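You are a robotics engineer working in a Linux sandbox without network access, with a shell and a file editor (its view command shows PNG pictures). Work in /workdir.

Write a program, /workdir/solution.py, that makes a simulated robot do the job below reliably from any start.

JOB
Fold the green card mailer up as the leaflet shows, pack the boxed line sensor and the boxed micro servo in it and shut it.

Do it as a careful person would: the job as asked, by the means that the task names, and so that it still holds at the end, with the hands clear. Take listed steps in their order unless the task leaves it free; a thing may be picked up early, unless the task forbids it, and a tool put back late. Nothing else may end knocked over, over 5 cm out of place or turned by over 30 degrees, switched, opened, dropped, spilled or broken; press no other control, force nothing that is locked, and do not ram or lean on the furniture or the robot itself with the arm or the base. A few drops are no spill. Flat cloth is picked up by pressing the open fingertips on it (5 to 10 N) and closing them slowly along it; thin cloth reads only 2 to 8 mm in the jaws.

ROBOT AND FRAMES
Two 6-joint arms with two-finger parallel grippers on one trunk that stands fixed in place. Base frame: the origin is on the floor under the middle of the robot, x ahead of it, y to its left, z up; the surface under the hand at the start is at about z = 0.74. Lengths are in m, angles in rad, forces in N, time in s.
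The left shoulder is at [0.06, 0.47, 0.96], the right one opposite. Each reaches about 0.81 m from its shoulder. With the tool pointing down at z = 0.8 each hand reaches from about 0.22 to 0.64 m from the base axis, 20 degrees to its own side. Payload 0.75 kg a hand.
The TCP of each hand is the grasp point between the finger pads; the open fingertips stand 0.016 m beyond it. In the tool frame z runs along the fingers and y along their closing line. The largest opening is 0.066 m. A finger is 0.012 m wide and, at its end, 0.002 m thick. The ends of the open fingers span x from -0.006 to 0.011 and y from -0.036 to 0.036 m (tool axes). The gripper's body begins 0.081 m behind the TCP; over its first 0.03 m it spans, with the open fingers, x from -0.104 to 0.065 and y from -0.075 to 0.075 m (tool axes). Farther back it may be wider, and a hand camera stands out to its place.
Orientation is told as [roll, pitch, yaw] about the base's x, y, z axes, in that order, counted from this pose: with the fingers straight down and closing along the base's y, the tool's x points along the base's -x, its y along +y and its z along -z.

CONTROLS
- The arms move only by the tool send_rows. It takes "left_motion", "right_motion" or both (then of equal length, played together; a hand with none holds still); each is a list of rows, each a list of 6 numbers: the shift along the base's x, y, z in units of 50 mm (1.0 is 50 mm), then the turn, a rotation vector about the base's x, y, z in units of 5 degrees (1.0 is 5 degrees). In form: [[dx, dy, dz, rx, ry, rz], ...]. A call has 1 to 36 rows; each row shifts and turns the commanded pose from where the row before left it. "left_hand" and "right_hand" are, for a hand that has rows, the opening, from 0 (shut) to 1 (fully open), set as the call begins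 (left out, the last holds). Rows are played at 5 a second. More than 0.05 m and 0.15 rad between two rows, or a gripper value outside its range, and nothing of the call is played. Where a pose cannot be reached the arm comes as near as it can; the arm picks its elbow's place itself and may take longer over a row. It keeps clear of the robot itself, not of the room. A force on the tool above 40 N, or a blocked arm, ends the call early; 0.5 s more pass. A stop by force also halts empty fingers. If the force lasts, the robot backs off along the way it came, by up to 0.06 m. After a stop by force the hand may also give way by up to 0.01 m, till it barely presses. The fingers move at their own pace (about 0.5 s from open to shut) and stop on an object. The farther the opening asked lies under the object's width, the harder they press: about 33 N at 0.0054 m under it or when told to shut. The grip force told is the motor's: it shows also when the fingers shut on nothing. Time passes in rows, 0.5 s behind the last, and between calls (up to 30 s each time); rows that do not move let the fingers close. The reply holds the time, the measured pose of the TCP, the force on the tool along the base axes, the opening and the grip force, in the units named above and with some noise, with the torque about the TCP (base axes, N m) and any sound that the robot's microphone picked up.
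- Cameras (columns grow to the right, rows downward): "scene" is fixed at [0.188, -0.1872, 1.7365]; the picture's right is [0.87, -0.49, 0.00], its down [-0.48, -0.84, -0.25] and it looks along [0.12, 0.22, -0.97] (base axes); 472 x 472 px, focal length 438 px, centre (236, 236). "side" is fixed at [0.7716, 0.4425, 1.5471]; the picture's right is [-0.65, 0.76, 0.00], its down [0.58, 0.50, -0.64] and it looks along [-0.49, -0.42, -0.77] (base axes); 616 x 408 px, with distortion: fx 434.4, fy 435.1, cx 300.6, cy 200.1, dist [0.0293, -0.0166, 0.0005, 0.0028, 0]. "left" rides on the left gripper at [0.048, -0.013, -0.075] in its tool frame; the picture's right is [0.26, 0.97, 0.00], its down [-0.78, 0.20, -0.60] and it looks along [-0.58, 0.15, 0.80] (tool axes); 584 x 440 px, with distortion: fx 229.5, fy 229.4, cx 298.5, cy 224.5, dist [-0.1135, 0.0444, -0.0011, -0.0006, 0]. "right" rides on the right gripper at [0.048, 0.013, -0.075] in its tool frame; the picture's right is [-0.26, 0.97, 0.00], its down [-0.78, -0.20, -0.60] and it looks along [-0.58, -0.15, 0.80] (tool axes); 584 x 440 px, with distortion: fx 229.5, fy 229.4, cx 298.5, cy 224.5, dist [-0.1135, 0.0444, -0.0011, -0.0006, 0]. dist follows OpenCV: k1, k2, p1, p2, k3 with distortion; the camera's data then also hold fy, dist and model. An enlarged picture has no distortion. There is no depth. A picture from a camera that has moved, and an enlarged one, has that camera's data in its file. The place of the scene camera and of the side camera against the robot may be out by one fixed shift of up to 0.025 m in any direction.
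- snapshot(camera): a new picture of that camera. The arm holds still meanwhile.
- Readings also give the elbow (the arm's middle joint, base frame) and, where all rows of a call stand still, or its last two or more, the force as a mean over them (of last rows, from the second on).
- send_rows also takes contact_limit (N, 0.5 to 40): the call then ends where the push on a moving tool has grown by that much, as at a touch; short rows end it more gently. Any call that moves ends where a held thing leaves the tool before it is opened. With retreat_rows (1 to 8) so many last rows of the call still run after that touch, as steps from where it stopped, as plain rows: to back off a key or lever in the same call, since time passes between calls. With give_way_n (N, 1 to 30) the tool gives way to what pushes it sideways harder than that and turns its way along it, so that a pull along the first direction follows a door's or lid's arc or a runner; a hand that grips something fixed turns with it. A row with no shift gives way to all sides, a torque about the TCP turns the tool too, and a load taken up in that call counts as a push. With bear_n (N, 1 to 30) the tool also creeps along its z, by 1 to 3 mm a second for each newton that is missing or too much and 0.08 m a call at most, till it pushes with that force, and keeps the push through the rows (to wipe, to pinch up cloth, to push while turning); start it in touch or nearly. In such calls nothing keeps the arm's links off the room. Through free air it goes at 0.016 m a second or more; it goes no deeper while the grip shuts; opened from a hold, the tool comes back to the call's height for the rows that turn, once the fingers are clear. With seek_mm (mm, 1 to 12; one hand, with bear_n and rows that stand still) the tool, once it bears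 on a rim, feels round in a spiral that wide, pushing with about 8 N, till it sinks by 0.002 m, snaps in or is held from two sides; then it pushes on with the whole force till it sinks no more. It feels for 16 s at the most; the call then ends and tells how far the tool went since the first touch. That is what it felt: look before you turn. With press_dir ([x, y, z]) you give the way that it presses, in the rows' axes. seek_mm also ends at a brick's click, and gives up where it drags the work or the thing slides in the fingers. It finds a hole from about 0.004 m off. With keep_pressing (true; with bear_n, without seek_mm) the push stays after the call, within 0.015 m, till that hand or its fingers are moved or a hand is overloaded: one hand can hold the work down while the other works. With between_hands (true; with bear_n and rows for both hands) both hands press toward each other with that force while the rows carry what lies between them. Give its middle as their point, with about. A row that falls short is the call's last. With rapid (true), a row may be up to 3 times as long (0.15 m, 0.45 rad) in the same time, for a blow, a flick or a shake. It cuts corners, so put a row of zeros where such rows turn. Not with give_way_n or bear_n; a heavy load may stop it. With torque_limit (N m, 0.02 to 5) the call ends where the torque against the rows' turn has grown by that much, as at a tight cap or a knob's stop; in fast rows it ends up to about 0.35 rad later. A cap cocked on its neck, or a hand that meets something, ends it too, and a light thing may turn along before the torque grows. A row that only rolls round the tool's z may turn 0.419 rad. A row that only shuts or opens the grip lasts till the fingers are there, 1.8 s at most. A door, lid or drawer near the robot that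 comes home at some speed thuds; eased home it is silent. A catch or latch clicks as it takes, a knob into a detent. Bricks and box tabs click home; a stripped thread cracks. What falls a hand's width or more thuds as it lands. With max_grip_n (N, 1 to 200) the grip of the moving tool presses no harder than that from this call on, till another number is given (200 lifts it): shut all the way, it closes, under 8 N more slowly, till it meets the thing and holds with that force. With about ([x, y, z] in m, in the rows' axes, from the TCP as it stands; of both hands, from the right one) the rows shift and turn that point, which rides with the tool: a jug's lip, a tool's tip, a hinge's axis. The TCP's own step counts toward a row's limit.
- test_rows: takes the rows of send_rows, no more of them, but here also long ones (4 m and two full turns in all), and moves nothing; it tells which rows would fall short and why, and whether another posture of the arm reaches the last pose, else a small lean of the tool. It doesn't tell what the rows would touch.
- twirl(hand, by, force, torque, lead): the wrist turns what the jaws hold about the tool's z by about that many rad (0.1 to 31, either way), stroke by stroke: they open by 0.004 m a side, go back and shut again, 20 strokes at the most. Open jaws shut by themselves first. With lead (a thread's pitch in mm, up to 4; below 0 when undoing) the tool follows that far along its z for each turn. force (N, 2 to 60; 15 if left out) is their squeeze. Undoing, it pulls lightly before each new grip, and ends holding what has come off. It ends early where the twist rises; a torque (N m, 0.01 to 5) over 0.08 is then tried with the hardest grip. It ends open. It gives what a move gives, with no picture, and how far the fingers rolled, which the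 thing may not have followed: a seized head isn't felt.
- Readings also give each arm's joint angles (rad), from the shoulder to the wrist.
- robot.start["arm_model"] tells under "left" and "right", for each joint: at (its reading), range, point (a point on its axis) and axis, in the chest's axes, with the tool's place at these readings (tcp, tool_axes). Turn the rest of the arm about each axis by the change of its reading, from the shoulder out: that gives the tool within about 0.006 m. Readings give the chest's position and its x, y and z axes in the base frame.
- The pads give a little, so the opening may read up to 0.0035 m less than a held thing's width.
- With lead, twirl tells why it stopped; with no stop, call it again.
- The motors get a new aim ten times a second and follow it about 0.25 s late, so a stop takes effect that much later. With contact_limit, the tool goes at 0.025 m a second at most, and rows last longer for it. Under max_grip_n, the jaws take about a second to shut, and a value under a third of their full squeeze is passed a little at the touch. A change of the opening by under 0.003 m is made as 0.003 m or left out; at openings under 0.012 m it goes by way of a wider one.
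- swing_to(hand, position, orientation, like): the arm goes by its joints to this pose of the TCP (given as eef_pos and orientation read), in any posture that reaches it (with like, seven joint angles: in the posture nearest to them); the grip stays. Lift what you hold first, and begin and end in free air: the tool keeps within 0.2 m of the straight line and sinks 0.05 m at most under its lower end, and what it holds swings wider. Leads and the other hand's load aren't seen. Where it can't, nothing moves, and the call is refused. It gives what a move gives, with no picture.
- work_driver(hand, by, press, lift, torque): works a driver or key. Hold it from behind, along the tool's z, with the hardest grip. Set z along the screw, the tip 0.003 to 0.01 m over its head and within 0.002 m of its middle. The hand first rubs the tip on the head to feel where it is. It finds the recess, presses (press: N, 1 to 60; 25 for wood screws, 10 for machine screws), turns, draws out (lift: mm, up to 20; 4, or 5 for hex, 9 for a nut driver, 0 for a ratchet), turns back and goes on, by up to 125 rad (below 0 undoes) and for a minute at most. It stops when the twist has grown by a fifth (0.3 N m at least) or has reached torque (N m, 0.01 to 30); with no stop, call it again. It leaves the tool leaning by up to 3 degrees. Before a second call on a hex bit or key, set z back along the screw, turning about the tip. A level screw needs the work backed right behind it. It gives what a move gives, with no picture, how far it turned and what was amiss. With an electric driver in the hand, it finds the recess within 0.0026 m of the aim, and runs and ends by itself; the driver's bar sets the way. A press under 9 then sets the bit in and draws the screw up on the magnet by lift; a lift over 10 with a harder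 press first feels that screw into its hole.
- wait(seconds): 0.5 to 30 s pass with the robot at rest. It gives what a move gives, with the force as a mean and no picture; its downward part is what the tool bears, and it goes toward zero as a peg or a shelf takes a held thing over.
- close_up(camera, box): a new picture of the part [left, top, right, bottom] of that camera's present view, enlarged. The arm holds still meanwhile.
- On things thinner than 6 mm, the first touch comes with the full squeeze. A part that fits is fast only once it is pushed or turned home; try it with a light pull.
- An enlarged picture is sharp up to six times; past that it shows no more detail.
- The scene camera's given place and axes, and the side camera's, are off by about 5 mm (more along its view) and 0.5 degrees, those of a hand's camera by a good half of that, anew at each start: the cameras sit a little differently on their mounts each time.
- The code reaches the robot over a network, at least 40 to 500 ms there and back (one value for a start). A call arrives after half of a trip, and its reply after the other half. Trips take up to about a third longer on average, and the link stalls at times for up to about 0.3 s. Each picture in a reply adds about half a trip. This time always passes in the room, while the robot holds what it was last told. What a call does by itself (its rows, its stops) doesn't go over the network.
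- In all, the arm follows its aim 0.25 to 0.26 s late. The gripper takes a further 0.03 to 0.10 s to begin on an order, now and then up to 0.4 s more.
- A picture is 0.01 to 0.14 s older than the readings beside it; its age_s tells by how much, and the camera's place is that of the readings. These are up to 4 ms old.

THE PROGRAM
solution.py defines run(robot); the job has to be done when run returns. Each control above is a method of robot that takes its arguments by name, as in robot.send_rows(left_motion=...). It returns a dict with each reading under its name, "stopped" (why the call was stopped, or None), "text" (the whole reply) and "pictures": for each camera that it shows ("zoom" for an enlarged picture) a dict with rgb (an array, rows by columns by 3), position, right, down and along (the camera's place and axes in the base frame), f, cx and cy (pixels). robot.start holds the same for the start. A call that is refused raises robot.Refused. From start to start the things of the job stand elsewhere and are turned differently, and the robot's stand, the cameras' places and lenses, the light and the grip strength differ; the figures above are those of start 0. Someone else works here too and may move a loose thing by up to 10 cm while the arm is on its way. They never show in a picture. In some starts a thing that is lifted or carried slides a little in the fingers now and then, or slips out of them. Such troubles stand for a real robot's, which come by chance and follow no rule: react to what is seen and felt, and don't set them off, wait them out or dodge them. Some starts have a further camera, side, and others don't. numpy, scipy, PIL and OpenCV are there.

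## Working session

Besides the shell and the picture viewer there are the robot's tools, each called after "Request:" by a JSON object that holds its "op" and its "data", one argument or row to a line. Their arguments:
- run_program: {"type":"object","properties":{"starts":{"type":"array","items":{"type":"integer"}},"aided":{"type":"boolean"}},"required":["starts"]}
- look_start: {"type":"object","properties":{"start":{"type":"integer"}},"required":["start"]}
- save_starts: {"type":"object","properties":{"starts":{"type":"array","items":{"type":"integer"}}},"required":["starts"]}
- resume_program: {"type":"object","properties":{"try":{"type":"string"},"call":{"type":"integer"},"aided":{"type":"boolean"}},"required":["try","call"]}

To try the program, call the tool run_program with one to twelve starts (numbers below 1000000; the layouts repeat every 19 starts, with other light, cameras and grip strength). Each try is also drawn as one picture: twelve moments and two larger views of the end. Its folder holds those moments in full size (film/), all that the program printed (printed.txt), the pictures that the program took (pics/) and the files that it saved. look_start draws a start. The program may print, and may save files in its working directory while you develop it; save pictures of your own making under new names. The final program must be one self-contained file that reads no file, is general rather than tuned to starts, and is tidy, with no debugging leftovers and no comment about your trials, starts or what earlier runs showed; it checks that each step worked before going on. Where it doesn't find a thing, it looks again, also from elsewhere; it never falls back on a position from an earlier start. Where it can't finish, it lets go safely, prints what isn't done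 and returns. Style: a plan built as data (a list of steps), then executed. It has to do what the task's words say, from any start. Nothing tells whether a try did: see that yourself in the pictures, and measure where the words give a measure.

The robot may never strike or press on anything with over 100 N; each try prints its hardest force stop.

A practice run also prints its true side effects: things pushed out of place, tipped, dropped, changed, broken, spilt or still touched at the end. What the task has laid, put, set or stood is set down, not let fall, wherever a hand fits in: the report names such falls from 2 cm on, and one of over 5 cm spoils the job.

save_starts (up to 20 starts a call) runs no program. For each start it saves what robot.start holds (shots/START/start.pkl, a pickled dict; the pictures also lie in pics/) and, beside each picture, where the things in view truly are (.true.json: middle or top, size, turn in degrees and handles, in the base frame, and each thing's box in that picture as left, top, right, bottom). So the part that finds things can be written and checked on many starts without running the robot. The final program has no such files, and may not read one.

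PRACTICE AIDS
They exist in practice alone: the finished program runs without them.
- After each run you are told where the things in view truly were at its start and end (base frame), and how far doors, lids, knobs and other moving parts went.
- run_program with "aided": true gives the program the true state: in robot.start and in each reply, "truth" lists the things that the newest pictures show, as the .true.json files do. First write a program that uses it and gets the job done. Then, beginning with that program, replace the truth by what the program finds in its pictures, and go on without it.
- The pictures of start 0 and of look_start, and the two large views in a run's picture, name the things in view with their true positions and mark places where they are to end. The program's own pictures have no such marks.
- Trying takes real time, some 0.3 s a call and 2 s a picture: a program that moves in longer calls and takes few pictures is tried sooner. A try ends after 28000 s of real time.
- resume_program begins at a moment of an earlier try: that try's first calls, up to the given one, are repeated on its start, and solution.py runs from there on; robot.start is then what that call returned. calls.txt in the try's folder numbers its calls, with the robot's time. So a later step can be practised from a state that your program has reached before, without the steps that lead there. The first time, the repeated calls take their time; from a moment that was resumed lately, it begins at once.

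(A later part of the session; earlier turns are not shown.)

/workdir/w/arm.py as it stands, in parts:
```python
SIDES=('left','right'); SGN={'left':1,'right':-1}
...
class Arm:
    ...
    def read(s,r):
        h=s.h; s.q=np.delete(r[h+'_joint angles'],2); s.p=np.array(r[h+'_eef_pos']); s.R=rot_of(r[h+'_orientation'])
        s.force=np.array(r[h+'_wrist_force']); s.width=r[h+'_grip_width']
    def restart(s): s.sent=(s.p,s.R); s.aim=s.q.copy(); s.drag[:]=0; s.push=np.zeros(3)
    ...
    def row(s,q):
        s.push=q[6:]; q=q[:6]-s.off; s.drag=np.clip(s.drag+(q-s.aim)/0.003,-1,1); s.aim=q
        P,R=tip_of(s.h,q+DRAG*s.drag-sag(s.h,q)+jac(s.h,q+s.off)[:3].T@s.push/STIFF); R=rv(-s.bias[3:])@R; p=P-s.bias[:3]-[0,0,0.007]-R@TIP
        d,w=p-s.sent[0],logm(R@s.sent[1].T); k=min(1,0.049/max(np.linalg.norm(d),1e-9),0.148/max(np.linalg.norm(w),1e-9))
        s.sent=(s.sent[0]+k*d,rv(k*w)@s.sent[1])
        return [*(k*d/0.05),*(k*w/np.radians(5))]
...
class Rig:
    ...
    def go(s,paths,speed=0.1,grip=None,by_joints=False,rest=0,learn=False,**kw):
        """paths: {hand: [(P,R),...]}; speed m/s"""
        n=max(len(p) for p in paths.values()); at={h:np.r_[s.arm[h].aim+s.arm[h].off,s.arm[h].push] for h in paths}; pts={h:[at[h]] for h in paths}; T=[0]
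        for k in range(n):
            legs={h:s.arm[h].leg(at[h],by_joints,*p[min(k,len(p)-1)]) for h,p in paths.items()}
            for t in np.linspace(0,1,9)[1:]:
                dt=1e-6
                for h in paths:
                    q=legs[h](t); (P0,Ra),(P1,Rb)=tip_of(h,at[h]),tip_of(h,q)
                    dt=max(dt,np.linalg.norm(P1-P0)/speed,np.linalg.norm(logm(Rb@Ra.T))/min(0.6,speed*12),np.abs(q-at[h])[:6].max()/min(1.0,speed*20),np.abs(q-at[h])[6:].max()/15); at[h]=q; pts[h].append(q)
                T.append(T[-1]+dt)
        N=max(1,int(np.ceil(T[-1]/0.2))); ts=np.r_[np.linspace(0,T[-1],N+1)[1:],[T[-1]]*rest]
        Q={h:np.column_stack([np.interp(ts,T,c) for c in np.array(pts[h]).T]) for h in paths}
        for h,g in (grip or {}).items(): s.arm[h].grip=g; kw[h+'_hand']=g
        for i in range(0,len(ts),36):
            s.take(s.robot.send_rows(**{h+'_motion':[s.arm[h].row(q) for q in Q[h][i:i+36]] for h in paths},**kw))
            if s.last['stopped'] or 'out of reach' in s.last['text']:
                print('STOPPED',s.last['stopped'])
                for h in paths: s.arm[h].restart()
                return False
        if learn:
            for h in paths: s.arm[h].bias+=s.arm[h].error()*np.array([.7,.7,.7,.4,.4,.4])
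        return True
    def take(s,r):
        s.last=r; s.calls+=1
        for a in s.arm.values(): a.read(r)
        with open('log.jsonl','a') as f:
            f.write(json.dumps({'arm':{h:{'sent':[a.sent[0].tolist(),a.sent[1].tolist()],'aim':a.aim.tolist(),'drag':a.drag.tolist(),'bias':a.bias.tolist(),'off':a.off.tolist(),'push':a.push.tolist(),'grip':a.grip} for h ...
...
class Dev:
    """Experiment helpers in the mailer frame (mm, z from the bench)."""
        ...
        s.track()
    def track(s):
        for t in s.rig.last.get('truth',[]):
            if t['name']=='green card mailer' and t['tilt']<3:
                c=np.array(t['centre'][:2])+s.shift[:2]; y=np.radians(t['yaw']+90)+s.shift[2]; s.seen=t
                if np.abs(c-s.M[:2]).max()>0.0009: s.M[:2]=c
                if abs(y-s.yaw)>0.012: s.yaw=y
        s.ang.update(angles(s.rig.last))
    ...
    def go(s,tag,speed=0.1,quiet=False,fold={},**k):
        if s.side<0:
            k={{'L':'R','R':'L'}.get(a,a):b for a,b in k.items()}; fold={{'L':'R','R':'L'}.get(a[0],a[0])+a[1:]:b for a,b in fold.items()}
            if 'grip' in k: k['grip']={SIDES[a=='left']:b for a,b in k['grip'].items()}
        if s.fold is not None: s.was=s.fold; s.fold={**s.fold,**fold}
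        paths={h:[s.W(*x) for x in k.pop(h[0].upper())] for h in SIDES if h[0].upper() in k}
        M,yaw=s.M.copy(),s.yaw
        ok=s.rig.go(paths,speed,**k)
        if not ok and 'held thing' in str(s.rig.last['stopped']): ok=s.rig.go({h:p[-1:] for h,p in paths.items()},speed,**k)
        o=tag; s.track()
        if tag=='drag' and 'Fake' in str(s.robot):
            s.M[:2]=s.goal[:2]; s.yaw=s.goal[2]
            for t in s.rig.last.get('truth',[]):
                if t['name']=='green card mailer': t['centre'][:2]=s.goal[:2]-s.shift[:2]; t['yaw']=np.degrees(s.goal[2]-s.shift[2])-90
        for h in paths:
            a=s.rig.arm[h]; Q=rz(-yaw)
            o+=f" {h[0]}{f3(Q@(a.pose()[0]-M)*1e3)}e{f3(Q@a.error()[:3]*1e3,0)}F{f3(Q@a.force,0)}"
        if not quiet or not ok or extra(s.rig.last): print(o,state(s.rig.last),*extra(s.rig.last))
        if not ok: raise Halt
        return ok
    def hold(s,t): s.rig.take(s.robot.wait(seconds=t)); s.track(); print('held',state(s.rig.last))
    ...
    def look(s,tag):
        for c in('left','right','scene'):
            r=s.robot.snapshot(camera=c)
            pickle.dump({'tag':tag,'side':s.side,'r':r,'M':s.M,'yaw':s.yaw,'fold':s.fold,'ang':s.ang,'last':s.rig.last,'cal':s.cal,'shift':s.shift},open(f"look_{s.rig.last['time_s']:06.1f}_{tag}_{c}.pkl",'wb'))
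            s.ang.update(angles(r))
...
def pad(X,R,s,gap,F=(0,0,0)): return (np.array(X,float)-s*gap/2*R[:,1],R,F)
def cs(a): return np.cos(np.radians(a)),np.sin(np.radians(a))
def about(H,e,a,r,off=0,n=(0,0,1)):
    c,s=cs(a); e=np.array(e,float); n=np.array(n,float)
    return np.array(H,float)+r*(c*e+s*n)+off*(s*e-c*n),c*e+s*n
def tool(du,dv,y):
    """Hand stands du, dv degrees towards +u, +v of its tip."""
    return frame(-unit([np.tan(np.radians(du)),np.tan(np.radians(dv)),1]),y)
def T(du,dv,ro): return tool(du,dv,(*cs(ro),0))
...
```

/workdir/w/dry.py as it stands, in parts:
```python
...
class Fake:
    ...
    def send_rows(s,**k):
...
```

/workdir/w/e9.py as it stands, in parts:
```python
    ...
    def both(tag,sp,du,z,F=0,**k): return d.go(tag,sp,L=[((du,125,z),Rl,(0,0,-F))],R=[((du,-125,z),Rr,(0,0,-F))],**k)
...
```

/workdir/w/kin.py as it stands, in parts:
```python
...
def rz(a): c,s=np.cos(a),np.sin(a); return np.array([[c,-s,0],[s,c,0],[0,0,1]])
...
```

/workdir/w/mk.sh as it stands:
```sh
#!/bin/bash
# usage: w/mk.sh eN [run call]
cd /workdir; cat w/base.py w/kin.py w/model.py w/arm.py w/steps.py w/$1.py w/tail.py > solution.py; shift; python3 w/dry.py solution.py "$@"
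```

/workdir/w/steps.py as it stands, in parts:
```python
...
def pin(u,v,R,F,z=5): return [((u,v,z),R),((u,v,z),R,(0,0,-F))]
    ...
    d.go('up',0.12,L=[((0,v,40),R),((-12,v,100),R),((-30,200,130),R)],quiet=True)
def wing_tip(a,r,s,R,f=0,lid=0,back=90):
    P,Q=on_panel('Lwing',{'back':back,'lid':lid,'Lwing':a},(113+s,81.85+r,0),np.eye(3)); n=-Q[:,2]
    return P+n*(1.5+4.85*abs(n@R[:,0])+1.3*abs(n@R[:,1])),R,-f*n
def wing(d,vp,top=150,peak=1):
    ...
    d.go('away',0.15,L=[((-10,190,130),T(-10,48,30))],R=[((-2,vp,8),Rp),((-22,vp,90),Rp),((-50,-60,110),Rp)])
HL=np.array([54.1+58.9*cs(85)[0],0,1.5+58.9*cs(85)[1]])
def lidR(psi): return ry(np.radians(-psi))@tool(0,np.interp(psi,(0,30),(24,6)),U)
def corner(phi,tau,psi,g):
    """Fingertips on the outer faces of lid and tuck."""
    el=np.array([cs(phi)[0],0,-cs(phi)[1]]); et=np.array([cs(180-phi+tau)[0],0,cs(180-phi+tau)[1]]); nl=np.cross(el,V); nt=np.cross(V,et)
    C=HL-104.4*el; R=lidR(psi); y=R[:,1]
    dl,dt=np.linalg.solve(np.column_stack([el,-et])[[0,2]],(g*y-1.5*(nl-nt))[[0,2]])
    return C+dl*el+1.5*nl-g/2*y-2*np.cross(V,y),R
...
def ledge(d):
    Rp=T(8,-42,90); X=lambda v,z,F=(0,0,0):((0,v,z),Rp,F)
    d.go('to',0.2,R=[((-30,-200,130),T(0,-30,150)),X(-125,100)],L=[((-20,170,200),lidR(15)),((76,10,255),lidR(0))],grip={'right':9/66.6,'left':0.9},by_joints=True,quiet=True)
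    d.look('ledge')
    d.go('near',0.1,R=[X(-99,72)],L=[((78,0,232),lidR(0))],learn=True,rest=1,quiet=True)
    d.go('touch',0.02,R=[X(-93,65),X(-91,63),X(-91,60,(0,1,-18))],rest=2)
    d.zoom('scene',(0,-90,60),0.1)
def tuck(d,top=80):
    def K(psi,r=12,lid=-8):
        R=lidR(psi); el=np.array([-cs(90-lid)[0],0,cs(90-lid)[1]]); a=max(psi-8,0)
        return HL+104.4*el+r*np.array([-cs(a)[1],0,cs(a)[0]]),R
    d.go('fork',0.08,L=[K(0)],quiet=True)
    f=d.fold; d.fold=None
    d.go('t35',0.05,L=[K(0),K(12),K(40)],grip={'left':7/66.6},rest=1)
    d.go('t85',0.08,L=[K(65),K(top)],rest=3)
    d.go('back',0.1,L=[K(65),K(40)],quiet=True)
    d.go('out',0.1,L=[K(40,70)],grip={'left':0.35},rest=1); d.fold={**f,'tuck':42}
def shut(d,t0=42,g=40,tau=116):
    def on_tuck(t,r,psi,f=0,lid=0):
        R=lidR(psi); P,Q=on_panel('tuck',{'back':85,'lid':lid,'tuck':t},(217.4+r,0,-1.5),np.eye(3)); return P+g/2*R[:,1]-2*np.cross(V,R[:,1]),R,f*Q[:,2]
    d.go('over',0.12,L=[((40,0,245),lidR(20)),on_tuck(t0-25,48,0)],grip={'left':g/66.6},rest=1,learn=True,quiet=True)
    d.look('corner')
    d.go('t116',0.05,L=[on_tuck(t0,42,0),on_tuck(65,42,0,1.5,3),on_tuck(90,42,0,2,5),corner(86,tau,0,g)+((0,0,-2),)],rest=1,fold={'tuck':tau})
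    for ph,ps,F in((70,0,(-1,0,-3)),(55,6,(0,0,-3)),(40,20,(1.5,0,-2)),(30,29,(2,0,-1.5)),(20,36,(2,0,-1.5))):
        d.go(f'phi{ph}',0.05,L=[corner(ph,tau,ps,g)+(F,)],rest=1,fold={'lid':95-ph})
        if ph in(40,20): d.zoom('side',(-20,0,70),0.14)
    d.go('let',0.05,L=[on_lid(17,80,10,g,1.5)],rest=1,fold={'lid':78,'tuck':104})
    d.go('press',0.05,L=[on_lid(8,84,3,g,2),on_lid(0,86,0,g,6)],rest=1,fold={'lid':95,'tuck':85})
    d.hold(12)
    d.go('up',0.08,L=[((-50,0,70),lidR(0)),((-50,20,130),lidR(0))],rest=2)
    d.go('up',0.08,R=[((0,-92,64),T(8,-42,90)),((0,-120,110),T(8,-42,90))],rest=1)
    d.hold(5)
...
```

View /workdir/w/m.png

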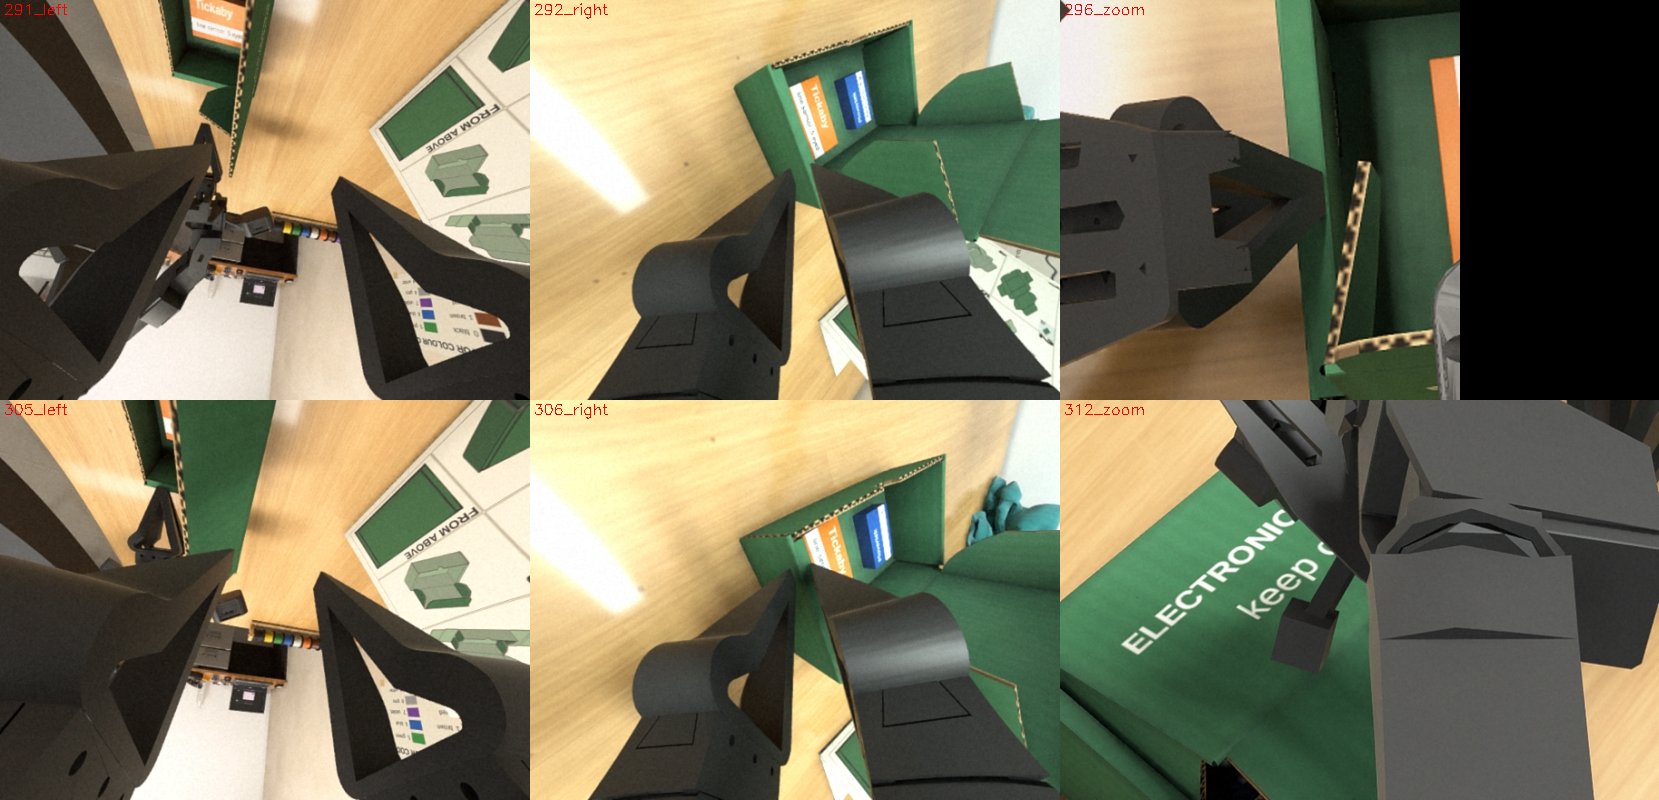

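```bash
cd /workdir
python3 - <<'E'
s=open('w/arm.py').read()
a=s.index("        for i in range(0,len(ts),36):"); b=s.index("        if learn:")
s=s[:a]+'''        i=0; again=0
        while i<len(ts):
            s.take(s.robot.send_rows(**{h+'_motion':[s.arm[h].row(q) for q in Q[h][i:i+36]] for h in Q},**kw))
            why=s.last['stopped']
            if why and 'held thing' in why and again<6:
                print('slip',why[:30]); again+=1; i=min(i+int(re.search(r'row (\\d+)',why)[1])-1,len(ts)-1)
                for h,a in s.arm.items():
                    a.sent=(a.p,a.R)
                    if h not in Q: Q[h]=np.tile(np.r_[a.aim+a.off,a.push],(len(ts),1))
            elif why or 'out of reach' in s.last['text']:
                print('STOPPED',why)
                for h in (SIDES if why else paths): s.arm[h].restart()
                return False
            else: i+=36
'''+s[b:]
s="import re\n"+s.replace("        if not ok and 'held thing' in str(s.rig.last['stopped']): ok=s.rig.go({h:p[-1:] for h,p in paths.items()},speed,**k)\n","")
s=s.replace("    def track(s):\n        for t in s.rig.last.get('truth',[]):\n            if t['name']=='green card mailer' and t['tilt']<3:","    def track(s):\n        for t in s.rig.last.get('truth',[]):\n            if t['name']=='green card mailer' and t['tilt']<3 and not getattr(s,'frozen',0):")
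open('w/arm.py','w').write(s)
s=open('w/steps.py').read()
a=s.index("def wing_tip("); b=s.index("HL=np.array")
s=s[:a]+'''def wing(d,vp,peak=1,g=60):
    Rp=T(-14,-14,270)
    def R(yaw): return rz(np.radians(yaw))@tool(0,54,U)
    def E(a,yaw,f=0,u=58,r=39,gap=g):
        X,e=about((u,81.85,112),V,a,r,1.5,-U); return pad(X,R(yaw),-1,gap,f*np.cross(Z,e))
    d.go('to',0.2,L=[((-30,220,130),T(-5,30,20)),((90,210,130),R(0))],R=[((-30,-170,130),T(-10,-10,240)),((-14,vp,90),Rp)],grip={'left':g/66.6,'right':0},by_joints=True,quiet=True)
    d.look('wing')
    d.go('down',0.12,L=[pad((100,165,112),R(0),-1,g)],R=[((-2,vp,24),Rp)],learn=True,rest=1,quiet=True)
    d.go('pin',0.05,R=pin(-2,vp,Rp,20),L=[E(-25,0,0,68)],quiet=True)
    d.go('w30',0.04,L=[E(0,0,.5),E(25,0,peak,52)],fold={'Lwing':25},rest=1)
    d.go('w130',0.06,L=[E(50,4,1,52),E(75,8,1,54),E(100,12,1,58),E(132,15,1,60,42)],fold={'Lwing':130},rest=1)
    X=np.array([64,81.85,112])+38*cs(15)[0]*R(15)[:,2]*[1,1,0]/np.hypot(*R(15)[:2,2])
    d.go('sq',0.05,L=[(X+[8,0,0],R(15))],grip={'left':40/66.6},fold={'Lwing':140},rest=1)
    d.go('sq',0.05,L=[(X,R(15))],grip={'left':23/66.6},fold={'Lwing':150},rest=2)
    d.look('wing150')
    d.hold(10)
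    d.go('open',0.08,L=[(X,R(15))],grip={'left':0.75},fold={'Lwing':130},rest=1,quiet=True)
    d.go('ret',0.08,L=[(X+[-10,75,10],R(15))],fold={'Lwing':90},rest=1)
    d.go('away',0.15,L=[((-10,190,130),R(15))],R=[((-2,vp,8),Rp),((-22,vp,90),Rp),((-50,-60,110),Rp)])
'''+s[b:]
s=s.replace("def tuck(d,top=80)","def tuck(d,top=88)").replace("    d.go('fork',","    d.frozen=1\n    d.go('fork',").replace("d.fold={**f,'tuck':42}","d.fold={**f,'tuck':42}; d.frozen=0; d.track(); d.frozen=1")
s=s.replace("def on_tuck(t,r,psi,f=0,lid=0):","def on_tuck(t,r,psi,f=0,lid=0,g=62):").replace("on_tuck(t0-25,48,0)],grip={'left':g/66.6}","on_tuck(t0-25,48,0)],grip={'left':62/66.6}")
s=s.replace("d.go('t116',0.05,L=[on_tuck(t0,42,0),on_tuck(65,42,0,1.5,3),on_tuck(90,42,0,2,5),corner(86,tau,0,g)+((0,0,-2),)],rest=1,fold={'tuck':tau})","d.go('t105',0.05,L=[on_tuck(t0,42,0),on_tuck(65,42,0,1.5,3),on_tuck(90,42,0,2,5),on_tuck(106,42,0,2,5)],rest=1,fold={'tuck':105,'lid':5})\n    d.go('t116',0.05,L=[corner(86,tau,0,g)+((0,0,-2),)],grip={'left':g/66.6},rest=1,fold={'tuck':tau,'lid':9})")
open('w/steps.py','w').write(s)
E
awk '$2>425 && $2<445' runs/041_start7/calls.txt | tr '\n' ';'
cat > w/e26.py <<'E'
def main(robot):
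    d=Dev(robot,run='041_start7'); d.fold={'front':90,'back':87,'Lwing':4,**{s+k:90 for s in 'LR' for k in('fear','bear','outer','top','inner')}}
    d.side=1; wing(d,8); d.side=-1; wing(d,0,peak=3); d.side=1
    ledge(d); tuck(d); shut(d)
    d.go('park',0.2,L=[((-40,300,200),T(0,0,300))],R=[((-40,-300,200),T(0,0,240))],by_joints=True); d.look('end')
E
```

```text
211 426.9 s send_rows;212 427.1 s snapshot;213 427.5 s snapshot;214 427.8 s snapshot;215 430.5 s send_rows;216 431.9 s send_rows;217 434.8 s send_rows;218 440.4 s send_rows;219 440.7 s snapshot;220 441.1 s snapshot;221 441.4 s snapshot;222 443.1 s send_rows;
```

```bash
cd /workdir; V=-v w/mk.sh e26 041_start7 217 2>&1 | cut -c1-150
```

```text
from 434.8
to n=22  l[0.21 0.48 1.82 1.08 1.02 -2.07] r[1.08 0.69 1.30 -0.19 0.84 -2.00]
down n=4  l[0.29 0.64 1.59 1.08 0.99 -1.96] r[1.06 0.82 1.30 -0.19 0.71 -2.00]
pin n=12  l[0.40 0.64 1.59 1.12 0.91 -1.92] r[1.06 0.86 1.30 -0.20 0.67 -2.00]
w30 n=8  l[0.43 0.53 1.81 1.22 0.85 -2.04]
w130 n=7 lfinger-Lwing=3 l[0.63 0.48 1.90 1.55 0.53 -2.05]
sq n=4 lfinger-Lwing=-4 l[0.63 0.55 1.77 1.45 0.53 -1.93]
sq n=3 lfinger-Lwing=-4 l[0.64 0.54 1.80 1.48 0.52 -1.96]
open n=2 lfinger-Lwing=-4 l[0.64 0.54 1.80 1.48 0.52 -1.96]
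ret n=6 lfinger-Lwing=-1 l[0.49 0.41 2.00 1.47 0.62 -2.08]
away n=13  l[0.38 0.17 2.36 1.55 0.69 -2.29] r[1.08 0.43 1.70 -0.20 0.71 -1.98]
to n=22  l[1.05 0.57 1.53 -0.19 0.68 -2.03] r[0.27 0.48 1.81 1.15 1.00 -2.08]
down n=4  l[1.03 0.71 1.52 -0.20 0.55 -2.03] r[0.34 0.65 1.57 1.13 0.97 -1.97]
pin n=12  l[1.03 0.75 1.52 -0.20 0.51 -2.02] r[0.45 0.67 1.54 1.17 0.90 -1.92]
w30 n=8 rfinger-Rwing=2 r[0.50 0.55 1.76 1.27 0.83 -2.04]
w130 n=7 rfinger-Rwing=3 r[0.69 0.52 1.82 1.59 0.50 -2.04]
sq n=4 rfinger-Rwing=-4 r[0.68 0.60 1.68 1.46 0.51 -1.90]
sq n=3 rfinger-Rwing=-4 r[0.69 0.58 1.71 1.49 0.50 -1.93]
open n=2 rfinger-Rwing=-4 r[0.69 0.58 1.71 1.49 0.50 -1.93]
ret n=6 rfinger-Rwing=-1 r[0.56 0.43 1.94 1.54 0.60 -2.09]
away n=12  l[1.04 0.34 1.85 -0.20 0.59 -2.02] r[0.49 0.19 2.33 1.69 0.66 -2.33]
to n=24  l[0.77 0.68 0.77 0.24 1.37 -0.78] r[0.59 0.46 1.87 1.00 0.79 -0.11]
near n=3  l[0.78 0.71 0.79 0.23 1.32 -0.78] r[0.64 0.56 1.81 1.05 0.74 -0.14]
touch n=12  r[0.66 0.59 1.79 1.08 0.72 -0.15]
fork n=4  l[0.79 0.71 0.99 0.25 1.14 -0.84]
t35 n=8  l[1.09 0.58 1.33 -0.79 0.83 -0.13]
t85 n=11  l[1.24 0.79 1.60 -1.98 1.18 0.93]
back n=8  l[1.09 0.58 1.33 -0.79 0.83 -0.13]
out n=4  l[1.14 0.48 1.34 -0.75 0.94 -0.16]
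over n=8  l[0.77 0.76 0.76 0.24 1.31 -0.81]
t105 n=9  l[0.82 0.65 1.16 0.26 1.02 -0.85]
t116 n=3  l[0.84 0.62 1.25 0.27 0.96 -0.85]
phi70 n=4  l[0.87 0.59 1.35 0.28 0.88 -0.85]
phi55 n=4  l[0.94 0.55 1.45 0.12 0.77 -0.73]
phi40 n=4  l[1.09 0.55 1.53 -0.36 0.69 -0.31]
phi30 n=3  l[1.18 0.60 1.54 -0.67 0.72 -0.01]
phi20 n=3  l[1.23 0.63 1.60 -0.91 0.70 0.23]
let n=6  l[1.04 0.54 1.60 -0.03 0.61 -0.57]
press n=4  l[0.97 0.58 1.63 0.34 0.60 -0.88]
up n=8  l[0.95 0.41 1.66 0.29 0.73 -0.82]
up n=11  r[0.60 0.44 1.85 0.97 0.80 -0.07]
park n=23  l[0.54 -0.08 2.02 -0.08 1.16 -2.05] r[0.63 -0.03 1.96 -0.06 1.21 -1.97]
sim time 573
```

```bash
cd /workdir; python3 - <<'E'
s=open('w/steps.py').read()
a=s.index("def wing(d"); b=s.index("HL=np.array"); t=s[a:b]
t=t.replace("E(50,4,1,52),E(75,8,1,54),E(100,12,1,58),E(132,15,1,60,42)","E(50,0,1,52),E(75,0,1,54),E(100,-4,1,58),E(132,-10,1,60,40)").replace("E(-25,0,0,68)","E(-25,-8,0,68)").replace("E(0,0,.5),E(25,0,peak,52)","E(0,-6,.5),E(25,0,peak,52)")
t=t.replace("X=np.array([64,81.85,112])+38*cs(15)[0]*R(15)[:,2]*[1,1,0]/np.hypot(*R(15)[:2,2])","X=np.array([55,81.85-33,112])").replace("R(15)","R(-10)").replace("X+[8,0,0]","X+[4,2,0]")
open('w/steps.py','w').write(s[:a]+t+s[b:])
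E
w/mk.sh e26 041_start7 217 2>&1 | cut -c1-150
```

```text
from 434.8
w130 n=8 lfinger-Lwing=3 l[0.55 0.65 1.57 1.11 0.93 -1.92]
w130 n=8 rfinger-Rwing=3 r[0.60 0.69 1.49 1.14 0.92 -1.89]
sim time 573
```

Request:
{"op": "resume_program", "data": {
  "try": "041_start7",
  "call": 217,
  "aided": true
}}

```text
start 7: the program ran to its end; ended at 473 s after 18 calls; force stops 0; side effects: post box flap is still touched; picture: runs/042_start7/film.png
truly, at the start (base frame, m): green card mailer middle [0.355, 0.01, 0.741], turned -90.0 degrees; boxed line sensor middle [0.456, -0.285, 0.748], turned -122.0 degrees; green card mailer inside top [0.359, 0.01, 0.743], turned -90.0 degrees; boxed micro servo middle [0.414, 0.328, 0.748], turned -103.0 degrees; green card mailer left outer wall middle [0.355, 0.133, 0.741], turned to -0.0 degrees (shut 90.0, open 0.0); green card mailer left wall top middle [0.355, 0.166, 0.741], turned to 0.0 degrees (shut 90.0, open 0.0); green card mailer left front ear middle [0.273, 0.124, 0.741], turned to -0.0 degrees (shut 90.0, open 0.0); green card mailer left inner wall middle [0.355, 0.199, 0.741], turned to 0.0 degrees (shut 90.0, open 0.0); green card mailer left back ear middle [0.437, 0.124, 0.741], turned to 0.0 degrees (shut 90.0, open 0.0); green card mailer right wall top middle [0.355, -0.145, 0.741], turned to 0.0 degrees (shut 90.0, open 0.0); green card mailer right outer wall middle [0.355, -0.113, 0.741], turned to -0.0 degrees (shut 90.0, open 0.0); green card mailer right inner wall middle [0.355, -0.178, 0.741], turned to 0.0 degrees (shut 90.0, open 0.0); green card mailer right front ear middle [0.273, -0.103, 0.741], turned to -0.0 degrees (shut 90.0, open 0.0); green card mailer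 front wall middle [0.272, 0.01, 0.741], turned to 0.0 degrees (shut 90.0, open 0.0); green card mailer right back ear middle [0.438, -0.103, 0.741], turned to 0.0 degrees (shut 90.0, open 0.0); green card mailer back wall middle [0.439, 0.01, 0.741], turned to -0.0 degrees (shut 90.0, open 0.0)
truly, at the end (base frame, m): green card mailer middle [0.36, 0.008, 0.741], turned -73.0 degrees; boxed line sensor middle [0.458, -0.282, 0.748], turned -122.0 degrees; boxed micro servo middle [0.371, 0.05, 0.751], turned -163.0 degrees; green card mailer left lid wing middle [0.361, 0.116, 0.845], turned to -4.6 degrees (shut 90.0, open 0.0); green card mailer left inner wall middle [0.334, 0.09, 0.772], turned to 94.8 degrees (shut 90.0, open 0.0); green card mailer left outer wall middle [0.332, 0.097, 0.771], turned to 89.5 degrees (shut 90.0, open 0.0); green card mailer tuck flap middle [0.35, 0.005, 0.91], turned to -0.4 degrees (shut 90.0, open 0.0); green card mailer lid middle [0.391, 0.017, 0.844], turned to 39.4 degrees (shut 90.0, open 0.0); green card mailer front wall middle [0.308, -0.008, 0.771], turned to 90.2 degrees (shut 90.0, open 0.0); green card mailer back wall middle [0.415, 0.025, 0.771], turned to 83.5 degrees (shut 90.0, open 0.0); green card mailer right wall top middle [0.387, -0.079, 0.801], turned to 88.9 degrees (shut 90.0, open 0.0); green card mailer right inner wall middle [0.385, -0.075, 0.772], turned to 90.4 degrees (shut 90.0, open 0.0); green card mailer right lid wing middle [0.421, -0.082, 0.844], turned to 1.7 degrees (shut 90.0, open 0.0); green card mailer right outer wall middle [0.388, -0.082, 0.771], turned to 89.5 degrees (shut 90.0, open 0.0); green card mailer right back ear middle [0.419, -0.068, 0.772], turned to 89.8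 degrees (shut 90.0, open 0.0)
truly, parts that move: green card mailer left outer wall turns from 90 (shut) to 0 (open) degrees: -0 at the start, -0 to 89.6 on the way, 89.5 at the end; green card mailer left wall top turns from 90 (shut) to 0 (open) degrees: 0 at the start, 0 to 84.5 on the way, 84.5 at the end; green card mailer left front ear turns from 90 (shut) to 0 (open) degrees: -0 at the start, -0 to 89.5 on the way, 89.5 at the end; green card mailer left inner wall turns from 90 (shut) to 0 (open) degrees: 0 at the start, 0 to 101.8 on the way, 94.8 at the end; green card mailer left back ear turns from 90 (shut) to 0 (open) degrees: 0 at the start, 0 to 89.5 on the way, 89.4 at the end; green card mailer right wall top turns from 90 (shut) to 0 (open) degrees: 0 at the start, 0 to 89.4 on the way, 88.9 at the end; green card mailer right outer wall turns from 90 (shut) to 0 (open) degrees: -0 at the start, -0 to 89.8 on the way, 89.5 at the end; green card mailer right inner wall turns from 90 (shut) to 0 (open) degrees: 0 at the start, 0 to 100 on the way, 90.4 at the end
w30 l[65.3 114.4 111.4]e[-2 -3 -1]F[4 -0 -2] M[363 26 750]-83/5 Lbackear=89 Linner=95 Llidwing=27 Louter=90 Ltop=84 Rbackear=89 Rfrontear=90 Rinner=96 Rlidwing=4 Router=90 Rtop=84
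w130 l[60.2 50.1 111.5]e[1 -1 -0]F[-4 3 1] M[363 19 779]-75/40 Lbackear=89 Linner=95 Llidwing=-6 Ltop=84 Rbackear=90 Rfrontear=90 Rinner=90 Router=90 Rtop=89 lid=76
sq l[59.1 49.9 111.4]e[0 -1 -1]F[-3 1 1] M[364 20 779]-75/40 Lbackear=89 Linner=95 Llidwing=-6 Ltop=84 Rbackear=90 Rfrontear=90 Rinner=90 Router=90 Rtop=89 lid=77
sq l[55.0 48.9 110.9]e[-0 0 -1]F[4 -2 -2] M[364 20 779]-75/40 Lbackear=89 Linner=95 Llidwing=-6 Ltop=84 Rbackear=90 Rfrontear=90 Rinner=90 Router=90 Rtop=89 lid=77
held M[364 22 780]-76/40 Linner=95 Llidwing=-8 Louter=90 Ltop=84 Rbackear=90 Rinner=90 Rlidwing=-1 Router=90 Rtop=89 back=83 front=90 lid=78
ret l[47.6 123.7 121.2]e[3 -0 -1]F[4 -0 -3] M[364 23 781]-76/40 Linner=95 Llidwing=-8 Louter=90 Ltop=84 Rbackear=90 Rinner=90 Rlidwing=-1 Router=90 Rtop=89 back=83 front=90 lid=78
away l[-7.8 190.3 132.2]e[2 0 2]F[2 -2 -2] r[-31.2 -196.0 149.8]e[19 -136 40]F[3 3 -1] M[350 25 741]-74/0 Linner=95 Llidwing=-5 Louter=90 Ltop=84 Rbackear=90 Rinner=90 Rlidwing=2 Router=90 Rtop=89 back=83 front=90 lid=38
STOPPED None
to l[-18.8 65.9 111.4]e[0 0 -0]F[-0 4 0] r[8.6 -336.4 176.9]e[0 0 -0]F[-6 -0 0] M[359 8 742]-73/0 Linner=95 Llidwing=-5 Louter=90 Ltop=84 Rbackear=90 Rinner=90 Rlidwing=2 Router=90 Rtop=89 back=84 front=90 lid=39 right hand out of reach, approached as far as the arm can: row 18 (row 18: joint 5 at its end (1 is at the shoulder); short by 0.006 m and 0.017 rad)
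HALT
```

```bash
cd /workdir; sed -n '205,219p' runs/041_start7/calls.txt | tr '\n' ';'; echo; sed -n '205,222p' runs/042_start7/calls.txt | tr '\n' ';'; echo; python3 - <<'E'
import json
for run in('041','042'):
    for l in open(f'runs/{run}_start7/log.jsonl'):
        d=json.loads(l)['r']
        if 412<d['time_s']<448: print(run,d['time_s'],d['right_eef_pos'],d['right_grip_width'],d['left_eef_pos'],d['stopped'])
E
```

```text
205 412.7 s snapshot;206 413.1 s snapshot;207 413.5 s snapshot;208 415.3 s send_rows;209 416.9 s send_rows;210 420.5 s send_rows;211 426.9 s send_rows;212 427.1 s snapshot;213 427.5 s snapshot;214 427.8 s snapshot;215 430.5 s send_rows;216 431.9 s send_rows;217 434.8 s send_rows;218 440.4 s send_rows;219 440.7 s snapshot;
205 412.7 s snapshot;206 413.1 s snapshot;207 413.5 s snapshot;208 415.3 s send_rows;209 416.9 s send_rows;210 420.5 s send_rows;211 423.4 s send_rows;212 423.6 s snapshot;213 424.0 s snapshot;214 424.3 s snapshot;215 427.0 s send_rows;216 428.3 s send_rows;217 431.4 s send_rows;218 436.6 s send_rows;219 436.9 s snapshot;220 437.3 s snapshot;221 437.6 s snapshot;222 439.3 s send_rows;
041 412.5 [0.4628, -0.2816, 0.8456] 0.0661 [0.3457, 0.2081, 0.8879] None
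041 415.3 [0.4639, -0.2801, 0.7871] 0.0661 [0.3456, 0.2084, 0.8879] None
041 416.9 [0.4611, -0.2814, 0.7612] 0.0661 [0.3455, 0.2086, 0.8879] None
041 420.5 [0.4599, -0.2818, 0.76] 0.0431 [0.3457, 0.2087, 0.888] None
041 426.9 [0.3682, -0.0134, 0.8326] 0.0431 [0.3457, 0.2091, 0.8882] None
041 430.5 [0.3711, -0.0129, 0.7635] 0.0431 [0.3457, 0.2092, 0.8883] None
041 431.9 [0.3727, -0.0118, 0.7638] 0.0529 [0.3455, 0.2093, 0.8882] None
041 434.8 [0.3405, -0.1751, 0.8882] 0.0529 [0.3455, 0.2094, 0.8883] None
041 440.4 [0.3464, 0.0256, 0.8461] 0.0 [0.4284, 0.2201, 0.8606] None
041 443.1 [0.3621, 0.0254, 0.7788] 0.0 [0.4747, 0.186, 0.8495] None
041 446.3 [0.3649, 0.0238, 0.758] 0.0 [0.4546, 0.1387, 0.8493] None
042 436.6 [0.3969, -0.3864, 0.9967] 0.0 [0.46, 0.2331, 0.8639] None
042 439.3 [0.4128, -0.3855, 0.9355] 0.0 [0.5005, 0.1855, 0.8466] None
042 442.7 [0.4087, -0.1205, 0.8046] 0.0 [0.4869, 0.1364, 0.8494] None
042 445.1 [0.4085, -0.1209, 0.8044] 0.0 [0.4318, 0.1401, 0.8499] None
042 447.4 [0.387, -0.1256, 0.78] 0.0 [0.4287, 0.0755, 0.8499] None
```

View /workdir/runs/042_start7/film.png

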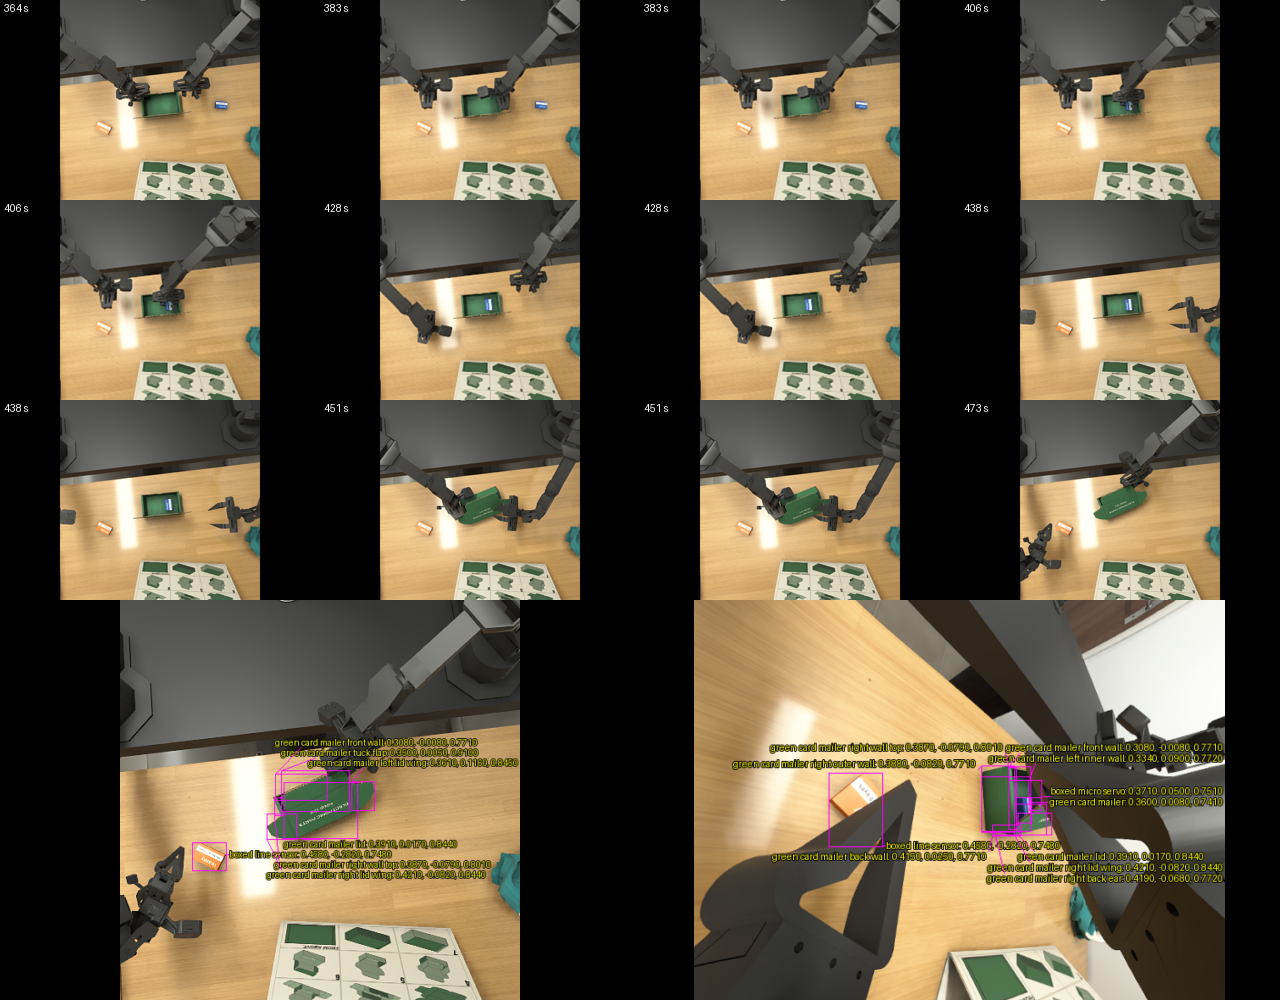

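```bash
cd /workdir; w/mk.sh e25 039_start7 179 2>&1 | cut -c1-150
```

```text
from 366.1
w130 n=8 lfinger-Lwing=2 l[0.55 0.65 1.57 1.11 0.93 -1.92]
sq n=2 lfinger-Lwing=1 l[0.55 0.65 1.57 1.11 0.93 -1.92]
sq n=3 lfinger-Lwing=-1 l[0.56 0.65 1.59 1.12 0.92 -1.92]
down n=4 lrail-Lwing=5 l[1.03 0.71 1.53 -0.20 0.54 -2.03] r[0.34 0.65 1.58 1.14 0.97 -1.97]
pin n=13 lrail-Lwing=6 l[1.03 0.75 1.53 -0.20 0.50 -2.02] r[0.44 0.73 1.42 1.07 1.03 -1.90]
w130 n=8 rfinger-Rwing=2 r[0.60 0.69 1.49 1.14 0.92 -1.90]
sq n=2 rfinger-Rwing=1 r[0.60 0.69 1.49 1.14 0.92 -1.89]
sq n=3 rfinger-Rwing=-1 r[0.61 0.69 1.50 1.15 0.91 -1.90]
sim time 567
```

Request:
{"op": "resume_program", "data": {
  "try": "039_start7",
  "call": 179,
  "aided": true
}}

```text
start 7: the program ran to its end; ended at 585 s after 110 calls; force stops 0; side effects: none; picture: runs/043_start7/film.png
truly, at the start (base frame, m): green card mailer middle [0.355, 0.01, 0.741], turned -90.0 degrees; boxed line sensor middle [0.456, -0.285, 0.748], turned -122.0 degrees; green card mailer inside top [0.359, 0.01, 0.743], turned -90.0 degrees; boxed micro servo middle [0.414, 0.328, 0.748], turned -103.0 degrees; green card mailer left outer wall middle [0.355, 0.133, 0.741], turned to -0.0 degrees (shut 90.0, open 0.0); green card mailer left wall top middle [0.355, 0.166, 0.741], turned to 0.0 degrees (shut 90.0, open 0.0); green card mailer left front ear middle [0.273, 0.124, 0.741], turned to -0.0 degrees (shut 90.0, open 0.0); green card mailer left inner wall middle [0.355, 0.199, 0.741], turned to 0.0 degrees (shut 90.0, open 0.0); green card mailer left back ear middle [0.437, 0.124, 0.741], turned to 0.0 degrees (shut 90.0, open 0.0); green card mailer right wall top middle [0.355,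 -0.145, 0.741], turned to 0.0 degrees (shut 90.0, open 0.0); green card mailer right outer wall middle [0.355, -0.113, 0.741], turned to -0.0 degrees (shut 90.0, open 0.0); green card mailer right inner wall middle [0.355, -0.178, 0.741], turned to 0.0 degrees (shut 90.0, open 0.0); green card mailer right front ear middle [0.273, -0.103, 0.741], turned to -0.0 degrees (shut 90.0, open 0.0); green card mailer front wall middle [0.272, 0.01, 0.741], turned to 0.0 degrees (shut 90.0, open 0.0); green card mailer right back ear middle [0.438, -0.103, 0.741], turned to 0.0 degrees (shut 90.0, open 0.0); green card mailer back wall middle [0.439, 0.01, 0.741], turned to -0.0 degrees (shut 90.0, open 0.0)
truly, at the end (base frame, m): green card mailer middle [0.38, 0.021, 0.741], turned -94.0 degrees; boxed line sensor middle [0.375, -0.014, 0.751], turned -2.0 degrees; boxed micro servo middle [0.383, 0.06, 0.751], turned 177.0 degrees; green card mailer left wall top middle [0.386, 0.111, 0.801], turned to 84.0 degrees (shut 90.0, open 0.0); green card mailer right wall top middle [0.375, -0.069, 0.8], turned to 92.6 degrees (shut 90.0, open 0.0); green card mailer left outer wall middle [0.386, 0.114, 0.771], turned to 89.6 degrees (shut 90.0, open 0.0); green card mailer right outer wall middle [0.374, -0.072, 0.771], turned to 89.5 degrees (shut 90.0, open 0.0); green card mailer left inner wall middle [0.385, 0.107, 0.772], turned to 95.3 degrees (shut 90.0, open 0.0); green card mailer left lid wing middle [0.386, 0.103, 0.777], turned to 89.0 degrees (shut 90.0, open 0.0); green card mailer right lid wing middle [0.376, -0.061, 0.777], turned to 90.3 degrees (shut 90.0, open 0.0); green card mailer right inner wall middle [0.375, -0.065, 0.771], turned to 86.7 degrees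 (shut 90.0, open 0.0); green card mailer right back ear middle [0.404, -0.071, 0.769], turned to 89.5 degrees (shut 90.0, open 0.0); green card mailer lid middle [0.38, 0.021, 0.798], turned to 91.2 degrees (shut 90.0, open 0.0); green card mailer front wall middle [0.326, 0.024, 0.771], turned to 89.0 degrees (shut 90.0, open 0.0); green card mailer tuck flap middle [0.329, 0.024, 0.77], turned to 88.4 degrees (shut 90.0, open 0.0); green card mailer back wall middle [0.433, 0.018, 0.771], turned to 91.3 degrees (shut 90.0, open 0.0)
truly, parts that move: green card mailer left outer wall turns from 90 (shut) to 0 (open) degrees: -0 at the start, -0 to 89.6 on the way, 89.6 at the end; green card mailer left wall top turns from 90 (shut) to 0 (open) degrees: 0 at the start, 0 to 84 on the way, 84 at the end; green card mailer left front ear turns from 90 (shut) to 0 (open) degrees: -0 at the start, -0 to 89.5 on the way, 89.5 at the end; green card mailer left inner wall turns from 90 (shut) to 0 (open) degrees: 0 at the start, 0 to 101.8 on the way, 95.3 at the end; green card mailer left back ear turns from 90 (shut) to 0 (open) degrees: 0 at the start, 0 to 89.5 on the way, 89.5 at the end; green card mailer right wall top turns from 90 (shut) to 0 (open) degrees: 0 at the start, 0 to 93.7 on the way, 92.6 at the end; green card mailer right outer wall turns from 90 (shut) to 0 (open) degrees: -0 at the start, -0 to 90.5 on the way, 89.5 at the end; green card mailer right inner wall turns from 90 (shut) to 0 (open) degrees: 0 at the start, 0 to 100 on the way, 86.7 at the end
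]-94/0 Lbackear=89 Llidwing=89 Ltop=84 Rbackear=90 Rinner=87 Rlidwing=90 Router=90 Rtop=93 back=87 front=90 lid=7 tuckflap=95
t116 l[37.4 -0.9 154.2]e[3 -1 8]F[4 -1 5] M[380 20 741]-94/0 Lbackear=89 Llidwing=89 Ltop=84 Rbackear=90 Rinner=87 Rlidwing=90 Router=90 Rtop=93 back=87 front=90 lid=10 tuckflap=110
phi70 l[14.2 -2.7 138.9]e[-1 -3 6]F[4 -3 4] M[380 20 741]-94/0 Linner=95 Llidwing=89 Ltop=84 Rbackear=90 Rinner=87 Rlidwing=90 Router=90 Rtop=93 back=89 front=90 lid=16 tuckflap=113
slip stopped in row 3 (left hand): 
phi55 l[1.0 -3.1 123.9]e[1 -3 5]F[2 -4 5] M[380 20 741]-94/0 Linner=95 Llidwing=89 Ltop=84 Rbackear=90 Rinner=87 Rlidwing=90 Router=90 Rtop=93 back=90 front=90 lid=28 tuckflap=119
phi40 l[-9.2 -2.3 105.9]e[4 -2 5]F[-0 -3 4] M[380 20 741]-94/0 Linner=95 Llidwing=89 Ltop=84 Rbackear=90 Rinner=87 Rlidwing=90 Router=90 Rtop=93 back=90 front=90 lid=42 tuckflap=124
phi30 l[-12.9 -1.4 93.1]e[6 -1 5]F[-1 -2 4] M[380 20 741]-94/0 Linner=95 Llidwing=89 Ltop=84 Rbackear=90 Rinner=87 Rlidwing=90 Router=90 Rtop=93 back=90 front=90 lid=50 tuckflap=128
phi20 l[-16.1 -1.1 81.0]e[6 -1 6]F[-2 -1 5] M[380 20 741]-94/0 Linner=95 Llidwing=89 Ltop=84 Rbackear=90 Rinner=87 Rlidwing=90 Router=90 Rtop=93 back=90 front=90 lid=60 tuckflap=129
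let l[-29.0 1.8 86.5]e[7 2 3]F[1 0 1] M[380 20 741]-94/0 Lfrontear=90 Llidwing=89 Ltop=84 Rbackear=90 Rinner=87 Rlidwing=90 Router=90 Rtop=94 back=91 front=90 lid=64 tuckflap=105
press l[-41.4 3.0 60.3]e[5 3 -3]F[2 -2 3] M[380 21 741]-94/0 Lfrontear=90 Linner=95 Llidwing=89 Ltop=84 Rbackear=90 Rinner=87 Rlidwing=90 Router=90 Rtop=94 front=89 lid=91 tuckflap=89
held M[380 21 741]-93/0 Lfrontear=90 Linner=95 Llidwing=89 Ltop=84 Rbackear=90 Rinner=87 Rlidwing=90 Router=90 Rtop=94 front=89 lid=91 tuckflap=88
up l[-47.2 17.6 129.3]e[3 -2 -1]F[3 -4 -2] M[380 21 741]-93/0 Lfrontear=90 Llidwing=89 Ltop=84 Rbackear=90 Rinner=87 Rlidwing=90 Router=90 Rtop=94 back=91 front=89 lid=91 tuckflap=88
up r[6.7 -117.6 111.6]e[7 2 2]F[3 1 -3] M[380 21 741]-94/0 Lfrontear=90 Linner=95 Llidwing=89 Ltop=84 Rbackear=90 Rinner=87 Rlidwing=90 Router=90 Rtop=93 front=89 lid=91 tuckflap=88
held M[380 21 741]-94/0 Lfrontear=90 Linner=95 Llidwing=89 Ltop=84 Rbackear=90 Rinner=87 Rlidwing=90 Router=90 Rtop=93 front=89 lid=91 tuckflap=88
park l[-37.4 297.1 201.1]e[3 -3 1]F[3 -1 -0] r[-35.0 -295.1 204.5]e[5 5 5]F[3 2 0] M[380 21 741]-94/0 Lbackear=90 Lfrontear=90 Linner=95 Llidwing=89 Louter=90 Ltop=84 Rbackear=90 Rinner=87 Rlidwing=90 Router=90 Rtop=93 lid=91
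```

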